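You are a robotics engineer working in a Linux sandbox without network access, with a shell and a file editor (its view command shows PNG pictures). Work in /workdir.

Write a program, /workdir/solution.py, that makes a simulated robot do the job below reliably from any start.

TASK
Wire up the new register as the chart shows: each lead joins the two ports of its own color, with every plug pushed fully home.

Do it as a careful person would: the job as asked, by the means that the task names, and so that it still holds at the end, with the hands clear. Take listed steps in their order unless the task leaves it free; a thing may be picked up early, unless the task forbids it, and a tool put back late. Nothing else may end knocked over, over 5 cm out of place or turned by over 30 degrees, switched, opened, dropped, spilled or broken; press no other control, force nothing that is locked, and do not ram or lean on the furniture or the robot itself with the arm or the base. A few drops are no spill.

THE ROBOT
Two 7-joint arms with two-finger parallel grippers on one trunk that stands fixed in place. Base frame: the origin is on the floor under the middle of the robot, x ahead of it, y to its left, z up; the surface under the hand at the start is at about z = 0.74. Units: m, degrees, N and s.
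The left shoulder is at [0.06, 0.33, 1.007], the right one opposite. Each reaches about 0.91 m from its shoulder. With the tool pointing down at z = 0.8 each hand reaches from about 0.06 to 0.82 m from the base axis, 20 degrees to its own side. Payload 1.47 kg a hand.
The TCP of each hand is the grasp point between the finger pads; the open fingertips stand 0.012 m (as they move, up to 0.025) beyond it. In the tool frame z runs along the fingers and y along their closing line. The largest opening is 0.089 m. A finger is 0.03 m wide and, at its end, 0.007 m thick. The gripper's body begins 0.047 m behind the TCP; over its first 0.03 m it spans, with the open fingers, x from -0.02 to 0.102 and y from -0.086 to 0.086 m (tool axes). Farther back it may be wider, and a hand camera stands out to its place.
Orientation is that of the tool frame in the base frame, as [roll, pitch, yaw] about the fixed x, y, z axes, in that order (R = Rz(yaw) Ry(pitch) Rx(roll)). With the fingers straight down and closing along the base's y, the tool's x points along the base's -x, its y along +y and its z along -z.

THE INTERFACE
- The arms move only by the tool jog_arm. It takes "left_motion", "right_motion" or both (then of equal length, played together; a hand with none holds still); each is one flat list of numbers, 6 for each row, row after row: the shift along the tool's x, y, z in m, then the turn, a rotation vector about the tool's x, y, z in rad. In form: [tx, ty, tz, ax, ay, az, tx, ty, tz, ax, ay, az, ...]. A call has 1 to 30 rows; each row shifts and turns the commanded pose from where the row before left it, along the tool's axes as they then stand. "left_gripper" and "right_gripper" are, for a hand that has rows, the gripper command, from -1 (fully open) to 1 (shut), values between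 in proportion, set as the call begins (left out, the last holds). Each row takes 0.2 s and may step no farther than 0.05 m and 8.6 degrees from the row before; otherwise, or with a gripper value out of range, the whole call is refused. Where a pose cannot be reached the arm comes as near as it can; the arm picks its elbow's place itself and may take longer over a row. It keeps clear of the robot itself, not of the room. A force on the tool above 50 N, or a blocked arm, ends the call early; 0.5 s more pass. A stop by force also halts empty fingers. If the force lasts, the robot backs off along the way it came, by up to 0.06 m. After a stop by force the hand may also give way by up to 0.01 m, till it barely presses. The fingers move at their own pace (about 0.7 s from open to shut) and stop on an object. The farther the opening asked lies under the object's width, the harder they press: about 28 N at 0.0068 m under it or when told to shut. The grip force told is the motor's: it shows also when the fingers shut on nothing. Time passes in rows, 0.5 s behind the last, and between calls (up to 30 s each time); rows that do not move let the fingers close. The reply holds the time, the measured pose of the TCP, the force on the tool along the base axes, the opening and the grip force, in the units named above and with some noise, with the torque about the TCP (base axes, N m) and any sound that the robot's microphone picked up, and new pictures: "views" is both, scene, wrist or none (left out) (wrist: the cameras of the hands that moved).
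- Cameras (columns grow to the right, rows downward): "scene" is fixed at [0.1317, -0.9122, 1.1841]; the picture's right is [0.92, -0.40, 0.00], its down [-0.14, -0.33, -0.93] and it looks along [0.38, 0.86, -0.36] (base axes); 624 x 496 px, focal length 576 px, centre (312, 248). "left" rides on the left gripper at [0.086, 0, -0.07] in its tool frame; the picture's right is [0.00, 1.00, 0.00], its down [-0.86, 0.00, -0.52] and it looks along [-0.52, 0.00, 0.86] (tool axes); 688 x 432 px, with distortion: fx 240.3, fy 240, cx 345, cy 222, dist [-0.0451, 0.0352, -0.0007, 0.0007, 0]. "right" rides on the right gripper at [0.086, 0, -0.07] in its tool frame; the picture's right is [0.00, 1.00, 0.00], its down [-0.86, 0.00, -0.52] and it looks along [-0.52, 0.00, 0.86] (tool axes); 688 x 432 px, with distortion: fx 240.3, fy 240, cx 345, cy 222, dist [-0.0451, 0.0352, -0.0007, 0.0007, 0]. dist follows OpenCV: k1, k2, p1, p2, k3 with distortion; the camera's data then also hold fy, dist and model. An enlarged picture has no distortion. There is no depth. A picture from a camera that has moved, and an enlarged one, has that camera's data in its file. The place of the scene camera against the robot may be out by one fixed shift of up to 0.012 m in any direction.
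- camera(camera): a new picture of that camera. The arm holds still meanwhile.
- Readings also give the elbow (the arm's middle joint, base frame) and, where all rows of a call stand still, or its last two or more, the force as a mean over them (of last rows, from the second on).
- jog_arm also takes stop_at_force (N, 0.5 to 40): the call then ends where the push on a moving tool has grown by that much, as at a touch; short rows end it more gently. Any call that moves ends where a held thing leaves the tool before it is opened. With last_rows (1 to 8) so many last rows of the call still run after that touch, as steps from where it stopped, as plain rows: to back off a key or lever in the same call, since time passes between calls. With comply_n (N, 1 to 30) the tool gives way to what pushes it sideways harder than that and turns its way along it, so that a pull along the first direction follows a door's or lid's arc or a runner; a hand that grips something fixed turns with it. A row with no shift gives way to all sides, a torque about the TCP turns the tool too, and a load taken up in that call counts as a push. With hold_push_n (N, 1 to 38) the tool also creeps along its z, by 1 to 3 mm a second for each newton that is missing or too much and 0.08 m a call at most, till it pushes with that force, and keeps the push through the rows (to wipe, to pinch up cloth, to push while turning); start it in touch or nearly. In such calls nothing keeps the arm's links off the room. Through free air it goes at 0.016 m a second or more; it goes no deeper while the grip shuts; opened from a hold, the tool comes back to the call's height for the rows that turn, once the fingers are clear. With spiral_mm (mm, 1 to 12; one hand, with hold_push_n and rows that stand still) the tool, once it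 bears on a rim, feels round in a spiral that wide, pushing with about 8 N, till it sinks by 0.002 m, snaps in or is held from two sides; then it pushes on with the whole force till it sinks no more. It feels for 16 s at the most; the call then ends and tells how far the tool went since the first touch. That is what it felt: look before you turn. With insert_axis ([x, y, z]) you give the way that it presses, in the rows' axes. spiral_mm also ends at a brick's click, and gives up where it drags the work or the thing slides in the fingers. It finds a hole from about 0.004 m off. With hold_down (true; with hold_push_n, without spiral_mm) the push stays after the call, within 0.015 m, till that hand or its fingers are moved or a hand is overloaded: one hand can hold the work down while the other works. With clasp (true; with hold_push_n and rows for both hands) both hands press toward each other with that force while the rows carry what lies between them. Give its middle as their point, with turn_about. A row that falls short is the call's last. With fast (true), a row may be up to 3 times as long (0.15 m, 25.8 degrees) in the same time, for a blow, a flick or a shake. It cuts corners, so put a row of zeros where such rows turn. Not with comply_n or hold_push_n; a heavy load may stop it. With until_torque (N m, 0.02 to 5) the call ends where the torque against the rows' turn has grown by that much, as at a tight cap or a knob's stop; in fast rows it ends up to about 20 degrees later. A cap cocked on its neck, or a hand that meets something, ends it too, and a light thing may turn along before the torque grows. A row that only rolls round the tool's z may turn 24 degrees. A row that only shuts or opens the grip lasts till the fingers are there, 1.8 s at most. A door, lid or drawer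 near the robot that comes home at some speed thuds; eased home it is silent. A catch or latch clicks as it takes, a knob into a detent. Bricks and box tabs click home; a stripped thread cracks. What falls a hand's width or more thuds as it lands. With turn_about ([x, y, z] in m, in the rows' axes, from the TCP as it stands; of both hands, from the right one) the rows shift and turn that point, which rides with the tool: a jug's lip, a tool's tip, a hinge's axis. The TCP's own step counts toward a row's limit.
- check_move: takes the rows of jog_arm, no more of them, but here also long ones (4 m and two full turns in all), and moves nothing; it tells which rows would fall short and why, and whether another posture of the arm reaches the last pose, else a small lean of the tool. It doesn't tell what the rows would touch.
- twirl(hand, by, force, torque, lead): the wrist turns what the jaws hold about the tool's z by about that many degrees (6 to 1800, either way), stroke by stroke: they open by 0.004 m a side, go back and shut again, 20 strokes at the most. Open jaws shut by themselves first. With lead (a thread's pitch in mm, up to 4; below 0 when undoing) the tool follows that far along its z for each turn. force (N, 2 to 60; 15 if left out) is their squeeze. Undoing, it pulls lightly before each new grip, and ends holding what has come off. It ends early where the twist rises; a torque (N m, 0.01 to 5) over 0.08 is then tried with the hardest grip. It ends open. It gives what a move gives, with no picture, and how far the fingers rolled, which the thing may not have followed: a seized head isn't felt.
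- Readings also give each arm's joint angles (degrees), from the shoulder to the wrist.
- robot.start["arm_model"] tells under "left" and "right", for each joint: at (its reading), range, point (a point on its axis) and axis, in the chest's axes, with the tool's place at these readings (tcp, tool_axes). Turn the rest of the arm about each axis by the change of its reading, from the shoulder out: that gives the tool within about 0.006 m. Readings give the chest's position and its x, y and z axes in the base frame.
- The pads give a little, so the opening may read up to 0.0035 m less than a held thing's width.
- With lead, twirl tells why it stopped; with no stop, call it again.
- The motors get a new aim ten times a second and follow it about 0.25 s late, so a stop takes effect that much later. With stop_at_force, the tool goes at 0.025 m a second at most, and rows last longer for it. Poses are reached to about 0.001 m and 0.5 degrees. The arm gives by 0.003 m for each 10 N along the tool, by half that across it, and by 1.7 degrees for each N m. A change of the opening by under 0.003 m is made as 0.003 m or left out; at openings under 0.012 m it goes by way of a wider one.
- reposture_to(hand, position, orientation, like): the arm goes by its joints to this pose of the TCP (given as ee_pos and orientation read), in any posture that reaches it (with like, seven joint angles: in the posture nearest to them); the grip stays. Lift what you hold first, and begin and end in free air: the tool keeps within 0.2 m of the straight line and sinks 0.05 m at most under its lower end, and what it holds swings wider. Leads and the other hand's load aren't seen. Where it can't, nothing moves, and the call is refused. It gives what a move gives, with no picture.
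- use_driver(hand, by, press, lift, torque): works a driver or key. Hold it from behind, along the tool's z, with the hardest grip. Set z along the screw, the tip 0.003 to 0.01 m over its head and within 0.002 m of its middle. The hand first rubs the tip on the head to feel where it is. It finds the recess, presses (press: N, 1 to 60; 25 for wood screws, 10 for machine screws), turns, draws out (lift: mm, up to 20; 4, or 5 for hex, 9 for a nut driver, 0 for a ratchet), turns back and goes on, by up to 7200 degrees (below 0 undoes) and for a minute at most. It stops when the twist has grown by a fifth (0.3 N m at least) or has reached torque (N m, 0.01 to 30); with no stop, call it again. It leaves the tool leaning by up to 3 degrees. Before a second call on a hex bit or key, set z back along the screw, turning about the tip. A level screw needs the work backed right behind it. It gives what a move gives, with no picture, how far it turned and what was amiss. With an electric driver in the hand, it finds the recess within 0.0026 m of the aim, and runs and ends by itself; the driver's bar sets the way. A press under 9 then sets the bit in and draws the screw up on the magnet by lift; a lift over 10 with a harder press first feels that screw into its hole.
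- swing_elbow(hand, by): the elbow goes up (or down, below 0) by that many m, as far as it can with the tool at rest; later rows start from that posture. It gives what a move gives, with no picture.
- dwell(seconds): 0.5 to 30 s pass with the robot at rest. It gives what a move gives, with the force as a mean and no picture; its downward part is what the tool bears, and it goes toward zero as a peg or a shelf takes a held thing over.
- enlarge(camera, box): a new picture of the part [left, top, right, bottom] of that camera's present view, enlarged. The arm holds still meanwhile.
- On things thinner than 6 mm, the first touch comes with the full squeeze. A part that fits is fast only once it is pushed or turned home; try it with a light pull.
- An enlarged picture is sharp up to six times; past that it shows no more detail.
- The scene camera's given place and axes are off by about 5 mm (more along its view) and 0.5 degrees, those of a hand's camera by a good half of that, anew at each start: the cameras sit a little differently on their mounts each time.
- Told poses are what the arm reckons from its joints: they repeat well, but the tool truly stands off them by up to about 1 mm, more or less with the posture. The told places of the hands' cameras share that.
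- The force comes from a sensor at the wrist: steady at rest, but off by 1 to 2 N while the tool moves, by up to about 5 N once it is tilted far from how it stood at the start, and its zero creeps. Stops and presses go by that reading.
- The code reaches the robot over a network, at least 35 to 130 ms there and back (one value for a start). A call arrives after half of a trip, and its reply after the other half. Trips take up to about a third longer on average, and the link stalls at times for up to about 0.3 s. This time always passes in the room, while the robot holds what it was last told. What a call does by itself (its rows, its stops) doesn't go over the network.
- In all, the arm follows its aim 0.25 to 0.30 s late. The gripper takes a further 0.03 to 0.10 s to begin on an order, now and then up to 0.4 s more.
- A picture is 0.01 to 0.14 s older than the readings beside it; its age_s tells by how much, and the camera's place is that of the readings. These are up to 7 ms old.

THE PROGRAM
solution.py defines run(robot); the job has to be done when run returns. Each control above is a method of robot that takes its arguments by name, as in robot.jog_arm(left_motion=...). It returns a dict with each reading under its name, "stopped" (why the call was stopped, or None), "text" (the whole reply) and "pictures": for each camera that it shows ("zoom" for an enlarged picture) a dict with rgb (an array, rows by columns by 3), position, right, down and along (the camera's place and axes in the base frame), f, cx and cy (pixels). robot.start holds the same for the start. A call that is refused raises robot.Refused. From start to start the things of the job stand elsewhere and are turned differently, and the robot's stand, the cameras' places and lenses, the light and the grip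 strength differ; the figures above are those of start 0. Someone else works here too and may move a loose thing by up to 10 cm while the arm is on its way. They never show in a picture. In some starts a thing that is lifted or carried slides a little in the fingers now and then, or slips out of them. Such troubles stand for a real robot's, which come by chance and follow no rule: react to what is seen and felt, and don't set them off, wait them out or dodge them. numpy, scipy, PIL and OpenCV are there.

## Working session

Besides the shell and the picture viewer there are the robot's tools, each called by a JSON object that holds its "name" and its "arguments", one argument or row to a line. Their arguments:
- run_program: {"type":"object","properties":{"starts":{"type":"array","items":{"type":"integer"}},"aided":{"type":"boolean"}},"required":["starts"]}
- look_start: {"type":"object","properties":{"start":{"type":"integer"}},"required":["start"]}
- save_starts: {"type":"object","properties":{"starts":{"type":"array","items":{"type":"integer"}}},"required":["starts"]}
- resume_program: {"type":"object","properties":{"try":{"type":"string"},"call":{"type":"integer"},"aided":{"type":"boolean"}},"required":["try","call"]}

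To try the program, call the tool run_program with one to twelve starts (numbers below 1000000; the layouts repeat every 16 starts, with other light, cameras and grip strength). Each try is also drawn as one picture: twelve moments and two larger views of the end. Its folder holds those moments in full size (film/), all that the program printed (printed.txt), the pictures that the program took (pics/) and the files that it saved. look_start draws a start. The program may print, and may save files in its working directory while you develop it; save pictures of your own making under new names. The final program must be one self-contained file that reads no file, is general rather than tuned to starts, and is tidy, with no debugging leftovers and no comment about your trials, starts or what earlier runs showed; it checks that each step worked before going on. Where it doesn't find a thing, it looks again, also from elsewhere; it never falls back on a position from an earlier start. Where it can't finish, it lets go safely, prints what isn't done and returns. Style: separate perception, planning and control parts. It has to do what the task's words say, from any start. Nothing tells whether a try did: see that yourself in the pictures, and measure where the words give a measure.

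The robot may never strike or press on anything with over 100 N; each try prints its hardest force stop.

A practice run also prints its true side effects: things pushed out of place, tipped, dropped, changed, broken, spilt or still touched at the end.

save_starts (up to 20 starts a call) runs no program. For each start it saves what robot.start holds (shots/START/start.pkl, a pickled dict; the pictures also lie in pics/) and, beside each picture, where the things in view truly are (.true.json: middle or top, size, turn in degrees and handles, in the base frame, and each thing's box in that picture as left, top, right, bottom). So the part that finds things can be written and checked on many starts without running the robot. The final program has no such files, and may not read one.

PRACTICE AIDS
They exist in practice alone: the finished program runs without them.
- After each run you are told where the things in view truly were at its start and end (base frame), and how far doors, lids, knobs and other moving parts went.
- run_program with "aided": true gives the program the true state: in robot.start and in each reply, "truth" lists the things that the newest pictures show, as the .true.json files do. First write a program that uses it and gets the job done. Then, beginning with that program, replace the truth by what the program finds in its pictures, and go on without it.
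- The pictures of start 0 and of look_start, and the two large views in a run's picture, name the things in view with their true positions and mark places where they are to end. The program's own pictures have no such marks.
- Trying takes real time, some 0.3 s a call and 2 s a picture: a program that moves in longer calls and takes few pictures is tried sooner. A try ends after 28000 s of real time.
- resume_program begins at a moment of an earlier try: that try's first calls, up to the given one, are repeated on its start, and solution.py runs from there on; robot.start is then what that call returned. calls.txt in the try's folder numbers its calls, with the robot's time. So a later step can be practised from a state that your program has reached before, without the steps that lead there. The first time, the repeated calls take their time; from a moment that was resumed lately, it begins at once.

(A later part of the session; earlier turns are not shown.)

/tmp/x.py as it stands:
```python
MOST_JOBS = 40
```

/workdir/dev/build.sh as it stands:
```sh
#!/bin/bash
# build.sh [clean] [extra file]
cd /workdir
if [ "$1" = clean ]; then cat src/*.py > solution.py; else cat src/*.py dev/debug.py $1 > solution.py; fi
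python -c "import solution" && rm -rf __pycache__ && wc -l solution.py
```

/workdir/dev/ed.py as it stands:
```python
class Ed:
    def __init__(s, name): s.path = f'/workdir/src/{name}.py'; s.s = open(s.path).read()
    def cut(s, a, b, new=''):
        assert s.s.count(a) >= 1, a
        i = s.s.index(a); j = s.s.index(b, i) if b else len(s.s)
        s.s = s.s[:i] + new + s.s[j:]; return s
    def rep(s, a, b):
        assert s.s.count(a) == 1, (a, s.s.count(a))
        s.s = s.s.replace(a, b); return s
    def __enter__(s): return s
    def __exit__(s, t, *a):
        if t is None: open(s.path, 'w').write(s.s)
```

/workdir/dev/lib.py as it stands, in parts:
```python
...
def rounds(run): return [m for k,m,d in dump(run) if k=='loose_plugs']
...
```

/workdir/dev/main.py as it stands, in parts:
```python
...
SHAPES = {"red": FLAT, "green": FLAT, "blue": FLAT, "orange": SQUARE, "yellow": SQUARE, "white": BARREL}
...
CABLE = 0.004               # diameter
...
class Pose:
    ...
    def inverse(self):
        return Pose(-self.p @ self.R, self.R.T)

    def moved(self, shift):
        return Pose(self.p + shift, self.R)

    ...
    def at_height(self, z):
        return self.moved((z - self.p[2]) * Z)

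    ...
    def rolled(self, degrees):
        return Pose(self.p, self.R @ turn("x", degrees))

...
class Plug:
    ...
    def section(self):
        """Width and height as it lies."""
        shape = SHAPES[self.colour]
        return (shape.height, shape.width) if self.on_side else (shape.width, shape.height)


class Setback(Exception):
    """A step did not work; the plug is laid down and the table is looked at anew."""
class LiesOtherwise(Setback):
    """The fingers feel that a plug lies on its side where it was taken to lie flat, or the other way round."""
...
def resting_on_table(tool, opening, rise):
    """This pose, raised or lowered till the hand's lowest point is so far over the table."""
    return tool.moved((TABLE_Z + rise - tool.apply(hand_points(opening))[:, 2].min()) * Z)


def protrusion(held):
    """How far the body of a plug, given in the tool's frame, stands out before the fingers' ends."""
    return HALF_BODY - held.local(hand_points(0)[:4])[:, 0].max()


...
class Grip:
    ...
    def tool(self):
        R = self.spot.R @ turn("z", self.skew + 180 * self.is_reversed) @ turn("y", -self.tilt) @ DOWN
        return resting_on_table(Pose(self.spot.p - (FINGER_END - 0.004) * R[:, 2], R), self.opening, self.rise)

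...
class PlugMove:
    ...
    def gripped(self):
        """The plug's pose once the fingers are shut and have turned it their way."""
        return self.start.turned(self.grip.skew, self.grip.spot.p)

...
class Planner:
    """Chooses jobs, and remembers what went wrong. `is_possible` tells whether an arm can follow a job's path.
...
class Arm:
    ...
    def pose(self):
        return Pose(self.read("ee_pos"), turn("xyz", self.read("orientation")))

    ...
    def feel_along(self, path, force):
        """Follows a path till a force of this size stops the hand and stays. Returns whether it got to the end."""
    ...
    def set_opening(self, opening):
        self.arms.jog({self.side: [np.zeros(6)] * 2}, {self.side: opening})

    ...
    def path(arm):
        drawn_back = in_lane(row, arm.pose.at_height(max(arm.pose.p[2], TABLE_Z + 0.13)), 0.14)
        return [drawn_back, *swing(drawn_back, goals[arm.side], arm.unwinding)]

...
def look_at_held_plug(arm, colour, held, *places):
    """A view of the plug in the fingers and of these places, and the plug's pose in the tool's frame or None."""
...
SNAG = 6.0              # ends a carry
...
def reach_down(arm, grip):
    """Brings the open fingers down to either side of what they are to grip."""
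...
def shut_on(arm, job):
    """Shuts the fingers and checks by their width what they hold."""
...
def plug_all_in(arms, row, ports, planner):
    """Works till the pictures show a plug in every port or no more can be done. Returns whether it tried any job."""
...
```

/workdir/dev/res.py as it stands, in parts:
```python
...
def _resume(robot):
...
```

View /tmp/a.png

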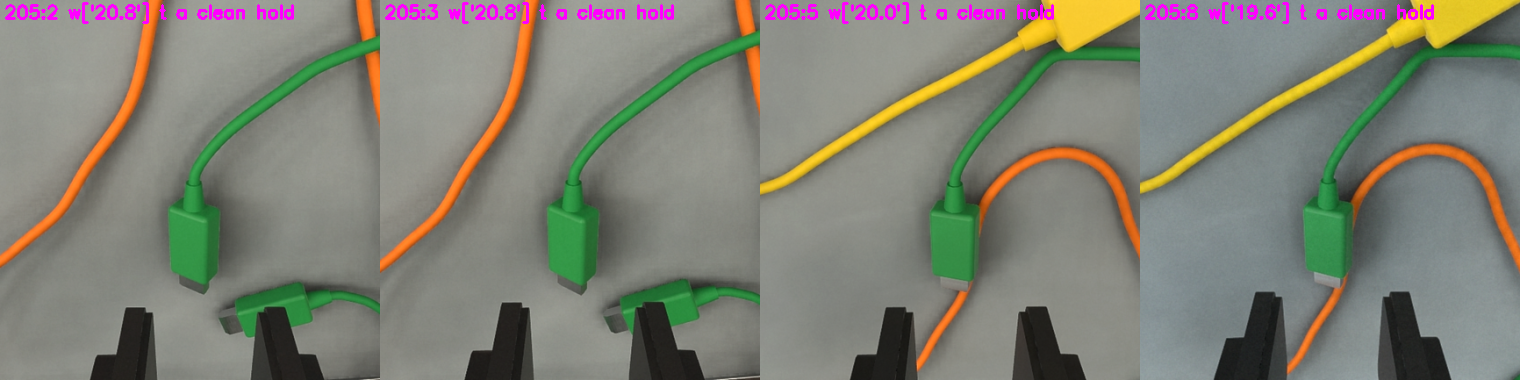

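```bash
cd /workdir && cat > /tmp/e.py <<'EOF'
import sys; sys.path.insert(0,'/workdir/dev')
from ed import Ed
with Ed('50_control') as e:
    e.rep('''def shut_on(arm, job):
    """Shuts the fingers and checks by their width what they hold."""
    arm.set_opening(0)
''', '''def regrip(arm, tool):
    """Opens the fingers a little and shuts them again at this pose, or as near to it as the table lets them."""
    opening = arm.width + 0.005
    arm.set_opening(opening)
    arm.feel_along([tool.at_height(max(tool.p[2], resting_on_table(tool, opening, 0).p[2]))], SNAG)
    arm.set_opening(0)


def suit_roll(arm, job):
    """Rolls the hand to suit a plug that is felt from corner to corner. A small roll tells which way."""
    (width, height), felt = job.plug.section, arm.width
    about_plug = job.gripped.inverse() @ arm.pose
    roll = np.degrees(np.arctan2(height, width) - np.arccos(min(felt / np.hypot(width, height), 0.99)))
    regrip(arm, job.gripped.rolled(5) @ about_plug)
    if arm.width > width + WIDTH_TOLERANCE:
        regrip(arm, job.gripped.rolled(np.copysign(roll, felt - arm.width)) @ about_plug)


def check_grip(arm, job):
    """Checks by the fingers' width what they hold."""
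''')
    e.rep("(0.001 if job.plug.on_side else 0.0006)", "(0.001 if job.plug.on_side else WIDTH_TOLERANCE)")
    e.rep("YIELDING = ", "WIDTH_TOLERANCE = 0.0006\nYIELDING = ")
    e.rep("""    reach_down(arm, job.grip)
    shut_on(arm, job)
""", """    reach_down(arm, job.grip)
    arm.set_opening(0)
    if isinstance(job, Insertion) and arm.width > job.grip.width + WIDTH_TOLERANCE:
        suit_roll(arm, job)
    check_grip(arm, job)
""")
    e.rep("""        arm.set_opening(arm.width + 0.005)
        arm.feel_along([arm.pose.moved((protrusion(seen) - protrusion(held)) * job.gripped.R[:, 0])], SNAG)
        shut_on(arm, job)
""", """        regrip(arm, arm.pose.moved((protrusion(seen) - protrusion(held)) * job.gripped.R[:, 0]))
        check_grip(arm, job)
""")
    e.rep("            shut_on(arm, job)\n", "            check_grip(arm, job)\n")
    e.rep("""    if isinstance(job, Insertion) and arm.width > job.grip.width + WIDTH_TOLERANCE:
""", """    has_corners = not SHAPES[job.plug.colour].is_round
    if isinstance(job, Insertion) and has_corners and arm.width > job.grip.width + WIDTH_TOLERANCE:
""")
EOF
python /tmp/e.py; grep -n "shut_on" src/*.py dev/debug.py; python - <<'EOF'
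import sys; sys.path.insert(0,'/workdir/dev')
from lib import *
for r,k in (('057_start205',2),('052_start187',6),('052_start180',2),('032_start69',7),('032_start71',8)): print(r,rounds(r)[k]-2)
EOF
```

```text
057_start205 56
052_start187 194
052_start180 80
032_start69 237
032_start71 238
```

```bash
cd /workdir && cat > /tmp/np.py <<'EOF'
def _run(robot):
    arms, row, ports = _resume(robot)
    plug_all_in(arms, row, ports, Planner(row, ports, functools.partial(arms.can_do, row)))
    print('open ports', [p.colour for p in ports if not p.filled])
EOF
python dev/res.py 057_205:56:1 052_187:194:1 052_180:80:1 /tmp/np.py
```

```text
2318 solution.py
```

{"name": "resume_program", "arguments": {
  "try": "052_start180",
  "call": 80,
  "aided": true
}}

```text
start 180: the program ran to its end; ended at 183 s after 21 calls; force stops 0; side effects: none; picture: runs/058_start180/film.png
truly, at the start (base frame, m): white lead middle [0.348, 0.159, 0.753]; white plug middle [0.43, 0.02, 0.746], turned -85.0 degrees; white plug middle [0.429, 0.075, 0.746], turned 102.0 degrees; blue lead middle [0.458, -0.337, 0.743]; blue plug middle [0.496, -0.173, 0.745], turned -18.0 degrees; blue plug middle [0.515, -0.236, 0.745], turned -20.0 degrees; red lead middle [0.269, 0.195, 0.724]; red plug middle [0.346, 0.033, 0.745], turned -155.0 degrees; red plug middle [0.334, 0.138, 0.746], turned -162.0 degrees; green lead middle [0.401, -0.342, 0.743]; green plug middle [0.372, -0.176, 0.745], turned 4.0 degrees; green plug middle [0.415, -0.227, 0.745], turned 3.0 degrees; orange lead middle [0.48, 0.094, 0.743]; orange plug middle [0.501, -0.076, 0.747], turned -167.0 degrees; orange plug middle [0.527, -0.014, 0.747], turned -167.0 degrees; yellow lead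 middle [0.282, -0.411, 0.736]
truly, at the end (base frame, m): white lead middle [0.409, 0.249, 0.756]; white plug middle [0.431, 0.048, 0.746], turned -148.0 degrees; white plug middle [0.584, 0.325, 0.776], turned -43.0 degrees; blue lead middle [0.458, -0.337, 0.743]; blue plug middle [0.496, -0.173, 0.745], turned -18.0 degrees; blue plug middle [0.515, -0.236, 0.745], turned -20.0 degrees; red lead middle [0.277, 0.204, 0.733]; red plug middle [0.345, 0.034, 0.745], turned -153.0 degrees; red plug middle [0.396, 0.179, 0.745], turned -132.0 degrees; green lead middle [0.401, -0.342, 0.743]; green plug middle [0.372, -0.176, 0.745], turned 4.0 degrees; green plug middle [0.415, -0.227, 0.745], turned 3.0 degrees; orange lead middle [0.48, 0.094, 0.743]; orange plug middle [0.501, -0.076, 0.747], turned -167.0 degrees; orange plug middle [0.527, -0.014, 0.747], turned -167.0 degrees; yellow lead middle [0.397, -0.466, 0.748]
red lead: it slipped out of the fingers; looking again.
open ports ['yellow', 'green', 'white', 'orange', 'orange', 'green', 'red', 'red', 'blue', 'blue']
clock 182.6 calls 21
```

{"name": "resume_program", "arguments": {
  "try": "052_start187",
  "call": 194,
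  "aided": true
}}

```text
start 187: the program ran to its end; ended at 405 s after 24 calls; force stops 0; side effects: none; picture: runs/059_start187/film.png
truly, at the start (base frame, m): white lead middle [0.375, 0.254, 0.743]; white plug middle [0.372, 0.085, 0.746], turned -175.0 degrees; white plug middle [0.406, 0.142, 0.746], turned -175.0 degrees; blue lead middle [0.479, -0.367, 0.743]; blue plug middle [0.458, -0.201, 0.745], turned 1.0 degrees; blue plug middle [0.498, -0.251, 0.745], turned 1.0 degrees; red lead middle [0.312, 0.075, 0.743]; red plug middle [0.283, -0.091, 0.745], turned 176.0 degrees; red plug middle [0.326, -0.04, 0.745], turned 176.0 degrees; green lead middle [0.455, -0.233, 0.743]; green plug middle [0.436, -0.065, 0.745], turned 1.0 degrees; green plug middle [0.476, -0.119, 0.745], turned 1.0 degrees; orange lead middle [0.468, 0.203, 0.743]; orange plug middle [0.456, 0.033, 0.747], turned -178.0 degrees; orange plug middle [0.493, 0.088, 0.747], turned -178.0 degrees; yellow lead middle [0.313, -0.335, 0.743]
truly, at the end (base frame, m): white lead middle [0.369, 0.298, 0.749]; white plug middle [0.356, 0.086, 0.746], turned 179.0 degrees; white plug middle [0.534, 0.375, 0.776], turned -90.0 degrees; blue lead middle [0.408, 0.126, 0.755]; blue plug middle [0.533, 0.285, 0.776], turned -89.0 degrees; blue plug middle [0.475, -0.081, 0.746], turned -151.0 degrees; red lead middle [0.345, 0.115, 0.749]; red plug middle [0.283, -0.091, 0.745], turned 176.0 degrees; red plug middle [0.533, 0.168, 0.776], turned -90.0 degrees; green lead middle [0.413, -0.156, 0.75]; green plug middle [0.52, 0.003, 0.745], turned -42.0 degrees; green plug middle [0.533, -0.255, 0.776], turned -91.0 degrees; orange lead middle [0.432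, 0.185, 0.743]; orange plug middle [0.405, 0.003, 0.747], turned 179.0 degrees; orange plug middle [0.493, 0.091, 0.747], turned 179.0 degrees; yellow lead middle [0.35, -0.385, 0.75]
open ports ['yellow', 'orange', 'orange', 'white', 'green', 'blue', 'red']
clock 405.1 calls 24
```

{"name": "resume_program", "arguments": {
  "try": "057_start205",
  "call": 56,
  "aided": true
}}

```text
start 205: the program ran to its end; ended at 181 s after 45 calls; force stops 0; side effects: none; picture: runs/060_start205/film.png
truly, at the start (base frame, m): white lead middle [0.395, 0.21, 0.743]; white plug middle [0.351, 0.047, 0.746], turned 171.0 degrees; white plug middle [0.398, 0.094, 0.746], turned 171.0 degrees; blue lead middle [0.41, -0.247, 0.744]; blue plug middle [0.477, -0.094, 0.746], turned -31.0 degrees; blue plug middle [0.489, -0.159, 0.746], turned -30.0 degrees; red lead middle [0.327, 0.306, 0.743]; red plug middle [0.31, 0.138, 0.745], turned 180.0 degrees; red plug middle [0.349, 0.192, 0.745], turned 180.0 degrees; green lead middle [0.426, -0.174, 0.743]; green plug middle [0.351, -0.024, 0.745], turned 21.0 degrees; green plug middle [0.407, -0.059, 0.745], turned 22.0 degrees; orange lead middle [0.437, 0.188, 0.743]; orange plug middle [0.429, 0.02, 0.747], turned -156.0 degrees; orange plug middle [0.443, 0.085, 0.747], turned -156.0 degrees; yellow lead middle [0.262, -0.241, 0.743]
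truly, at the end (base frame, m): white lead middle [0.395, 0.21, 0.743]; white plug middle [0.351, 0.047, 0.746], turned 171.0 degrees; white plug middle [0.398, 0.094, 0.746], turned 171.0 degrees; blue lead middle [0.41, -0.247, 0.744]; blue plug middle [0.477, -0.094, 0.746], turned -31.0 degrees; blue plug middle [0.489, -0.159, 0.746], turned -30.0 degrees; red lead middle [0.382, 0.284, 0.749]; red plug middle [0.309, 0.138, 0.745], turned -171.0 degrees; red plug middle [0.533, 0.218, 0.776], turned -90.0 degrees; green lead middle [0.426, -0.174, 0.743]; green plug middle [0.351, -0.024, 0.745], turned 21.0 degrees; green plug middle [0.407, -0.059, 0.745], turned 22.0 degrees; orange lead middle [0.437, 0.188, 0.743]; orange plug middle [0.429, 0.02, 0.747], turned -156.0 degrees; orange plug middle [0.443, 0.085, 0.747], turned -156.0 degrees; yellow lead middle [0.353, -0.305, 0.749]
open ports ['yellow', 'white', 'orange', 'orange', 'green', 'green', 'white', 'red', 'blue', 'blue']
clock 181.1 calls 45
```

```bash
cd /workdir && for r in 058_start180 059_start187; do awk '/choose_job/{f=1} f{print; n++} n>17{exit}' runs/$r/log.txt | sed 's/q\[[^]]*\]//g' | cut -c1-200; done; tail -1 runs/057_start205/calls.txt
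```

```text
choose_job: right red[342.0, 149.0]h-84 body[342.0, 154.0] s0 t5 e0 c0.00 -> Insertion [584.0, 118.0]h-0 turns 96 84 cost 0.37 (2.0s)
   #6 t155.0 jog17 L [321.6, 500.4, 1005.9] [-179.9, -0.1, -0.5] F[0.0, -0.3, -0.4] w88.8  R [340.6, 155.2, 832.8] [179.9, 4.9, 96.3] F[-0.1, 0.2, 0.2] w27.6  {'right_gripper': np.float64(0.371)}  
   #7 enlarge {'camera': 'right', 'box': [257, 88, 437, 291]} [(433, 688, 3)]
look_at_grip: red[346.0, 146.0]h-85 obs 0.00 moved [3.0, 3.1, 0.0] [0.0, 0.0, -1.6] (0.8s)
   #8 t157.0 jog2 R [345.6, 152.9, 806.6] [179.9, 4.9, 94.6] F[-0.2, 0.1, 0.0] w27.6  {'right_gripper': np.float64(0.371)}  
   #9 t159.9 jog1 R [344.3, 153.4, 766.2] [179.9, 4.9, 94.6] F[0.1, 0.0, 0.4] w27.6 {'stop_at_force': 4.0}  
   #10 t161.1 jog2 R [344.5, 153.6, 766.5] [-180.0, 5.4, 94.6] F[0.4, 0.4, 0.8] w18.7  {'right_gripper': 1.0}  
   #11 t162.5 jog2 R [344.4, 153.8, 766.4] [180.0, 5.3, 94.7] F[-0.1, -0.1, 2.6] w23.6  {'right_gripper': 0.467}  
   #12 t163.3 jog1 R [342.9, 152.4, 767.8] [175.3, 5.3, 94.0] F[0.1, 0.0, 1.1] w23.6 {'stop_at_force': 6.0}  
   #13 t164.5 jog2 R [343.1, 153.4, 767.8] [175.1, 4.9, 94.0] F[-0.1, -0.3, 0.2] w18.0  {'right_gripper': 1.0}  
   #14 enlarge {'camera': 'right', 'box': [297, 216, 391, 328]} [(433, 688, 3)]
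measure_held_plug: [1.3, -0.0, 0.4] [-0.0, -1.4, -0.0] (0.4s)
held_truth: [([0.345, 0.149, 0.749], 88, [0.742, 0.756])]
take_hold: entry 0 w 0.018 z 0.7678 [-5.5, 0.0, 23.0] [-180.0, -5.0, -180.0] (0.5s)
   #15 t167.5 jog2 R [343.0, 153.2, 818.9] [175.2, 5.3, 94.0] F[0.1, -0.1, 0.0] w0.0  {'stop_at_force': 6.0}  stopped in row 2 (right hand): the held thing left the tool; the commanded pose is now the
   #16 t168.8 jog2 R [343.0, 153.2, 819.0] [175.2, 5.2, 94.0] F[0.1, -0.2, 0.0] w28.1  {'right_gripper': 0.371}  
   #17 t170.8 jog1 R [340.4, 156.2, 853.9] [175.2, 5.2, 94.0] F[0.4, 0.1, -0.1] w28.1 {'stop_at_force': 12.0}  
   #18 t178.2 jog5 R [339.7, 156.1, 1019.7] [175.2, 5.2, 94.0] F[0.3, 0.0, 0.0] w28.1  {'stop_at_force': 4.0}  
choose_job: left orange[456.0, 37.0]h-89 CABLE[455.0, 99.0] s0 t0 rev e0 c0.44 -> PlugMove [411.0, 7.0]h-89 turns -86 0 cost 0.03 (1.1s)
   #9 t370.4 jog17 L [454.2, 97.9, 827.1] [179.7, 0.3, -86.6] F[0.2, 0.1, 0.0] w17.0  R [320.0, -499.9, 1006.6] [-179.8, -0.2, -0.1] F[0.0, -0.5, 0.0] w88.8  {'left_gripper': np.float64(0.617)}  
   #10 enlarge {'camera': 'left', 'box': [250, 46, 439, 285]} [(433, 688, 3)]
look_at_grip: orange[456.0, 37.0]h-89 obs 0.02 moved [-0.0, 0.0, 0.0] [0.0, 0.0, 0.0] (0.4s)
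   #11 t371.8 jog2 L [454.6, 98.9, 805.1] [-179.9, -0.3, -86.7] F[0.0, 0.0, -0.4] w17.0  {'left_gripper': np.float64(0.617)}  
   #12 t374.3 jog1 L [454.4, 98.7, 766.0] [-179.8, 0.2, -86.7] F[0.0, 0.5, -0.1] w17.0 {'stop_at_force': 4.0}  stopped in row 1 (left hand): the force on the tool changed by as much as was asked; the 
   #13 t375.4 jog1 L [454.7, 98.6, 766.0] [-179.8, 0.0, -86.5] F[-0.1, -0.2, 0.3] w17.0 {'stop_at_force': 4.0}  stopped in row 1 (left hand): the force on the tool changed by as much as was asked; the
   #14 t376.4 jog1 L [454.9, 98.7, 766.0] [-179.8, 0.0, -86.5] F[0.2, -0.1, 0.0] w17.0 {'stop_at_force': 4.0}  stopped in row 1 (left hand): the force on the tool changed by as much as was asked; the 
   #15 t377.4 jog1 L [454.9, 98.8, 766.0] [-179.8, 0.0, -86.5] F[0.1, 0.0, 0.1] w17.0 {'stop_at_force': 4.0}  stopped in row 1 (left hand): the force on the tool changed by as much as was asked; the c
   #16 t378.6 jog2 L [454.8, 98.8, 766.0] [-179.8, 0.0, -86.5] F[0.1, -0.2, -0.2] w3.3  {'left_gripper': 1.0}  
take_hold: entry 0 w 0.0033 z 0.766 [61.9, 2.2, 16.5] [180.0, 0.0, 2.4] (0.0s)
   #17 t382.3 jog4 L [451.6, 149.1, 796.1] [-179.8, 0.0, -86.4] F[-0.3, -0.2, -0.8] w3.3  {'stop_at_force': 6.0}  
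   #18 t388.2 jog9 L [408.4, 68.5, 767.1] [-179.9, 0.0, -86.5] F[0.0, 0.3, -0.5] w3.3  {'stop_at_force': 6.0}  
   #19 t389.4 jog2 L [408.6, 68.6, 767.1] [179.9, 0.1, -86.5] F[0.0, -0.3, -0.4] w28.5  {'left_gripper': 0.371}  
   #20 t391.4 jog1 L [408.9, 68.3, 802.4] [180.0, 0.1, -86.5] F[0.1, -0.3, -0.7] w28.5 {'stop_at_force': 12.0}  
   #21 t400.9 jog6 L [409.0, 68.4, 1019.6] [179.9, 0.1, -86.5] F[-0.2, -0.7, -0.6] w28.5  {'stop_at_force': 4.0}  
do_job: OK (0.5s)
   #22 t405.1 jog16 L [352.9, 222.8, 1008.7] [179.9, -16.2, -0.1] F[0.2, -1.0, 0.0] w88.8  R [352.0, -318.2, 1008.5] [179.9, -16.0, -0.2] F[0.4, -0.2, 0.4] w88.8  {'left_gripper': -1.0, 'right_gripper
800 1474.0 s camera
```

{"name": "resume_program", "arguments": {
  "try": "057_start205",
  "call": 498,
  "aided": true
}}

```text
start 205: the program ran to its end; ended at 1036 s after 21 calls; force stops 0; side effects: none; picture: runs/061_start205/film.png
truly, at the start (base frame, m): white lead middle [0.395, 0.21, 0.743]; white plug middle [0.351, 0.047, 0.746], turned 171.0 degrees; white plug middle [0.398, 0.094, 0.746], turned 171.0 degrees; blue lead middle [0.41, -0.247, 0.744]; blue plug middle [0.477, -0.094, 0.746], turned -31.0 degrees; blue plug middle [0.489, -0.159, 0.746], turned -30.0 degrees; red lead middle [0.327, 0.306, 0.743]; red plug middle [0.31, 0.138, 0.745], turned 180.0 degrees; red plug middle [0.349, 0.192, 0.745], turned 180.0 degrees; green lead middle [0.426, -0.174, 0.743]; green plug middle [0.351, -0.024, 0.745], turned 21.0 degrees; green plug middle [0.407, -0.059, 0.745], turned 22.0 degrees; orange lead middle [0.437, 0.188, 0.743]; orange plug middle [0.429, 0.02, 0.747], turned -156.0 degrees; orange plug middle [0.443, 0.085, 0.747], turned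 -156.0 degrees; yellow lead middle [0.262, -0.241, 0.743]
truly, at the end (base frame, m): white lead middle [0.372, 0.342, 0.748]; white plug middle [0.341, 0.119, 0.746], turned 173.0 degrees; white plug middle [0.534, 0.425, 0.776], turned -90.0 degrees; blue lead middle [0.454, 0.139, 0.761]; blue plug middle [0.533, 0.334, 0.776], turned -86.0 degrees; blue plug middle [0.533, 0.064, 0.776], turned -86.0 degrees; red lead middle [0.385, 0.285, 0.748]; red plug middle [0.312, 0.137, 0.745], turned -170.0 degrees; red plug middle [0.533, 0.218, 0.776], turned -91.0 degrees; green lead middle [0.44, -0.045, 0.755]; green plug middle [0.431, -0.163, 0.75], turned -101.0 degrees; green plug middle [0.477, -0.13, 0.745], turned -165.0 degrees; orange lead middle [0.414, -0.168, 0.755]; orange plug middle [0.535, -0.315, 0.776], turned -90.0 degrees; orange plug middle [0.535, -0.066, 0.776], turned -90.0 degrees; yellow lead middle [0.348, -0.324, 0.749]
green lead: the plug lies on its side; looking again.
open ports ['yellow', 'white', 'green', 'green', 'red']
clock 1035.3 calls 21
```

```bash
cd /workdir && for r in 061_start205; do awk '/choose_job/{f=1} f{print; n++} n>22{exit}' runs/$r/log.txt | sed 's/q\[[^]]*\]//g' | cut -c1-160; done; python dev/rs.py 061
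```

```text
choose_job: right green[432.0, -161.0]h-6 body[427.0, -161.0] s0 t5 e0 c0.00 -> Insertion [533.0, -207.0]h-0 turns 175 5 cost 0.17 (0.7s)
   #6 t1013.6 jog26 L [321.4, 500.6, 1005.1] [179.7, -0.3, -0.3] F[-0.1, 0.0, -0.2] w88.4  R [424.0, -160.6, 830.6] [179.9, 4.9, 174.8] F[-0.2, -0.2, -0.2] w27.
   #7 enlarge {'camera': 'right', 'box': [255, 92, 437, 294]} [(433, 688, 3)]
look_at_grip: green[436.0, -164.0]h-6 obs 0.00 moved [3.8, -2.7, 0.0] [0.0, 0.0, -0.1] (0.7s)
   #8 t1015.4 jog2 R [429.6, -163.9, 806.7] [179.8, 5.0, 174.1] F[-0.1, 0.4, -0.1] w27.6  {'right_gripper': np.float64(0.371)}  
   #9 t1017.6 jog1 R [428.9, -163.5, 766.5] [-179.7, 4.9, 174.2] F[-0.2, 0.3, 0.3] w27.6 {'stop_at_force': 4.0}  
   #10 t1018.8 jog2 R [429.0, -163.4, 766.6] [-179.8, 4.9, 174.2] F[-0.1, 0.0, 0.2] w20.8  {'right_gripper': 1.0}  
   #11 t1020.0 jog2 R [429.0, -163.4, 766.6] [-179.8, 4.9, 174.2] F[-0.1, 0.2, 0.3] w25.6  {'right_gripper': 0.42}  
   #12 t1020.8 jog1 R [428.6, -165.7, 767.6] [175.3, 4.7, 173.8] F[-0.1, 0.0, 0.0] w25.6 {'stop_at_force': 6.0}  
   #13 t1022.0 jog2 R [428.3, -165.4, 768.0] [175.3, 5.0, 173.8] F[-0.1, 0.0, 0.1] w21.2  {'right_gripper': 1.0}  
   #14 t1023.2 jog2 R [428.3, -165.4, 768.0] [175.3, 5.0, 173.8] F[-0.1, 0.0, 0.0] w26.4  {'right_gripper': 0.411}  
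   #15 t1024.7 jog4 R [430.5, -154.8, 772.5] [-157.8, 4.7, 176.0] F[-0.3, 0.2, 0.1] w26.4  {'stop_at_force': 6.0}  
   #16 t1025.9 jog2 R [430.3, -155.1, 772.1] [-157.8, 4.6, 176.0] F[-0.4, 0.5, 0.8] w11.2  {'right_gripper': 1.0}  
take_hold: SETBACK the plug lies on its side
   #17 t1027.1 jog2 R [430.3, -155.1, 772.0] [-157.8, 4.6, 176.0] F[-0.2, 0.0, 0.2] w21.2  {'right_gripper': 0.524}  
   #18 t1029.1 jog1 R [428.3, -141.7, 804.7] [-157.8, 4.7, 176.0] F[-0.3, 0.3, 0.1] w21.2 {'stop_at_force': 12.0}  
do_job: SETBACK the plug lies on its side
   #19 t1035.3 jog28 L [351.3, 270.8, 1008.5] [180.0, -16.1, -0.2] F[-0.1, 0.1, 0.3] w88.4  R [351.6, -269.2, 1008.2] [-179.8, -16.2, 0.0] F[-0.1, 0.3, -0.2] w8
   #20 camera {'camera': 'left'} [(432, 688, 3)]
   #21 camera {'camera': 'right'} [(432, 688, 3)]
look_over_table:  (0.8s)
205 G!side
```

```bash
cd /workdir && cat > /tmp/e.py <<'EOF'
import sys; sys.path.insert(0,'/workdir/dev')
from ed import Ed
with Ed('40_plan') as e:
    e.rep('''    @property
    def gripped(self):''', '''    @property
    def ends_in_port(self):
        return isinstance(self, (Insertion, Handover))

    @property
    def gripped(self):''')
    e.rep("elif setback or not isinstance(job, (Insertion, Handover)):", "elif setback or not job.ends_in_port:")
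with Ed('50_control') as e:
    e.cut("def suit_roll", "def check_hold", '''def suit_roll(arm, job):
    """Rolls the hand to suit a plug that is felt from corner to corner. A small roll tells which way."""
    (width, height), felt = job.plug.section, arm.width
    about_plug = job.gripped.inverse() @ arm.pose
    roll = np.degrees(np.arctan2(height, width) - np.arccos(min(felt / np.hypot(width, height), 1)))
    regrip(arm, job.gripped.rolled(5) @ about_plug)
    if arm.width > width + WIDTH_TOLERANCE:
        regrip(arm, job.gripped.rolled(np.copysign(min(roll, LARGEST_ROLL), felt - arm.width)) @ about_plug)


def check_grip(arm, job):
    """Checks by the fingers' width what they hold."""
    shape = SHAPES[job.plug.colour]
    if job.ends_in_port and not shape.is_round and abs(arm.width - job.plug.section[1]) < 0.001:
        raise LiesOtherwise("the plug lies flat" if job.plug.on_side else "the plug lies on its side")
    if job.grip.is_on_cable:
        is_held = 0.001 < arm.width < CABLE + 0.002
    elif job.ends_in_port:
        is_held = abs(arm.width - job.grip.width) < (0.001 if job.plug.on_side else WIDTH_TOLERANCE)
    else:
        is_held = arm.width > shape.height - 0.002
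    if not is_held:
        raise Setback("the fingers did not get a clean hold")


def take_hold(arm, job):
    """Grips, and grips again if a plug is held askew or too far forward. Returns its pose in the tool's frame."""
    reach_down(arm, job.grip)
    arm.set_opening(0)
    if job.ends_in_port and not SHAPES[job.plug.colour].is_round and arm.width > job.grip.width + WIDTH_TOLERANCE:
        suit_roll(arm, job)
    check_grip(arm, job)
    if not job.ends_in_port:
        return job.held
    held = Pose((arm.pose.inverse() @ job.gripped).p * (1, 0, 1), job.held.R)
    for _ in range(2 if isinstance(job, Insertion) else 0):
        _, seen = look_at_held_plug(arm, job.plug.colour, held)
        if not seen or protrusion(seen) > 0.002:
            break
        regrip(arm, arm.pose.moved((protrusion(seen) - protrusion(held)) * job.gripped.R[:, 0]))
        check_grip(arm, job)
    return held


''')
    e.rep("WIDTH_TOLERANCE = 0.0006\n", "WIDTH_TOLERANCE = 0.0006\nLARGEST_ROLL = 22       # of the hand at a grip; beyond it the upper finger misses the plug\n")
EOF
python /tmp/e.py; awk 'length>120' src/*.py; dev/build.sh /tmp/x.py; cp -r src old/src_v17
```

```text
2302 solution.py
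```

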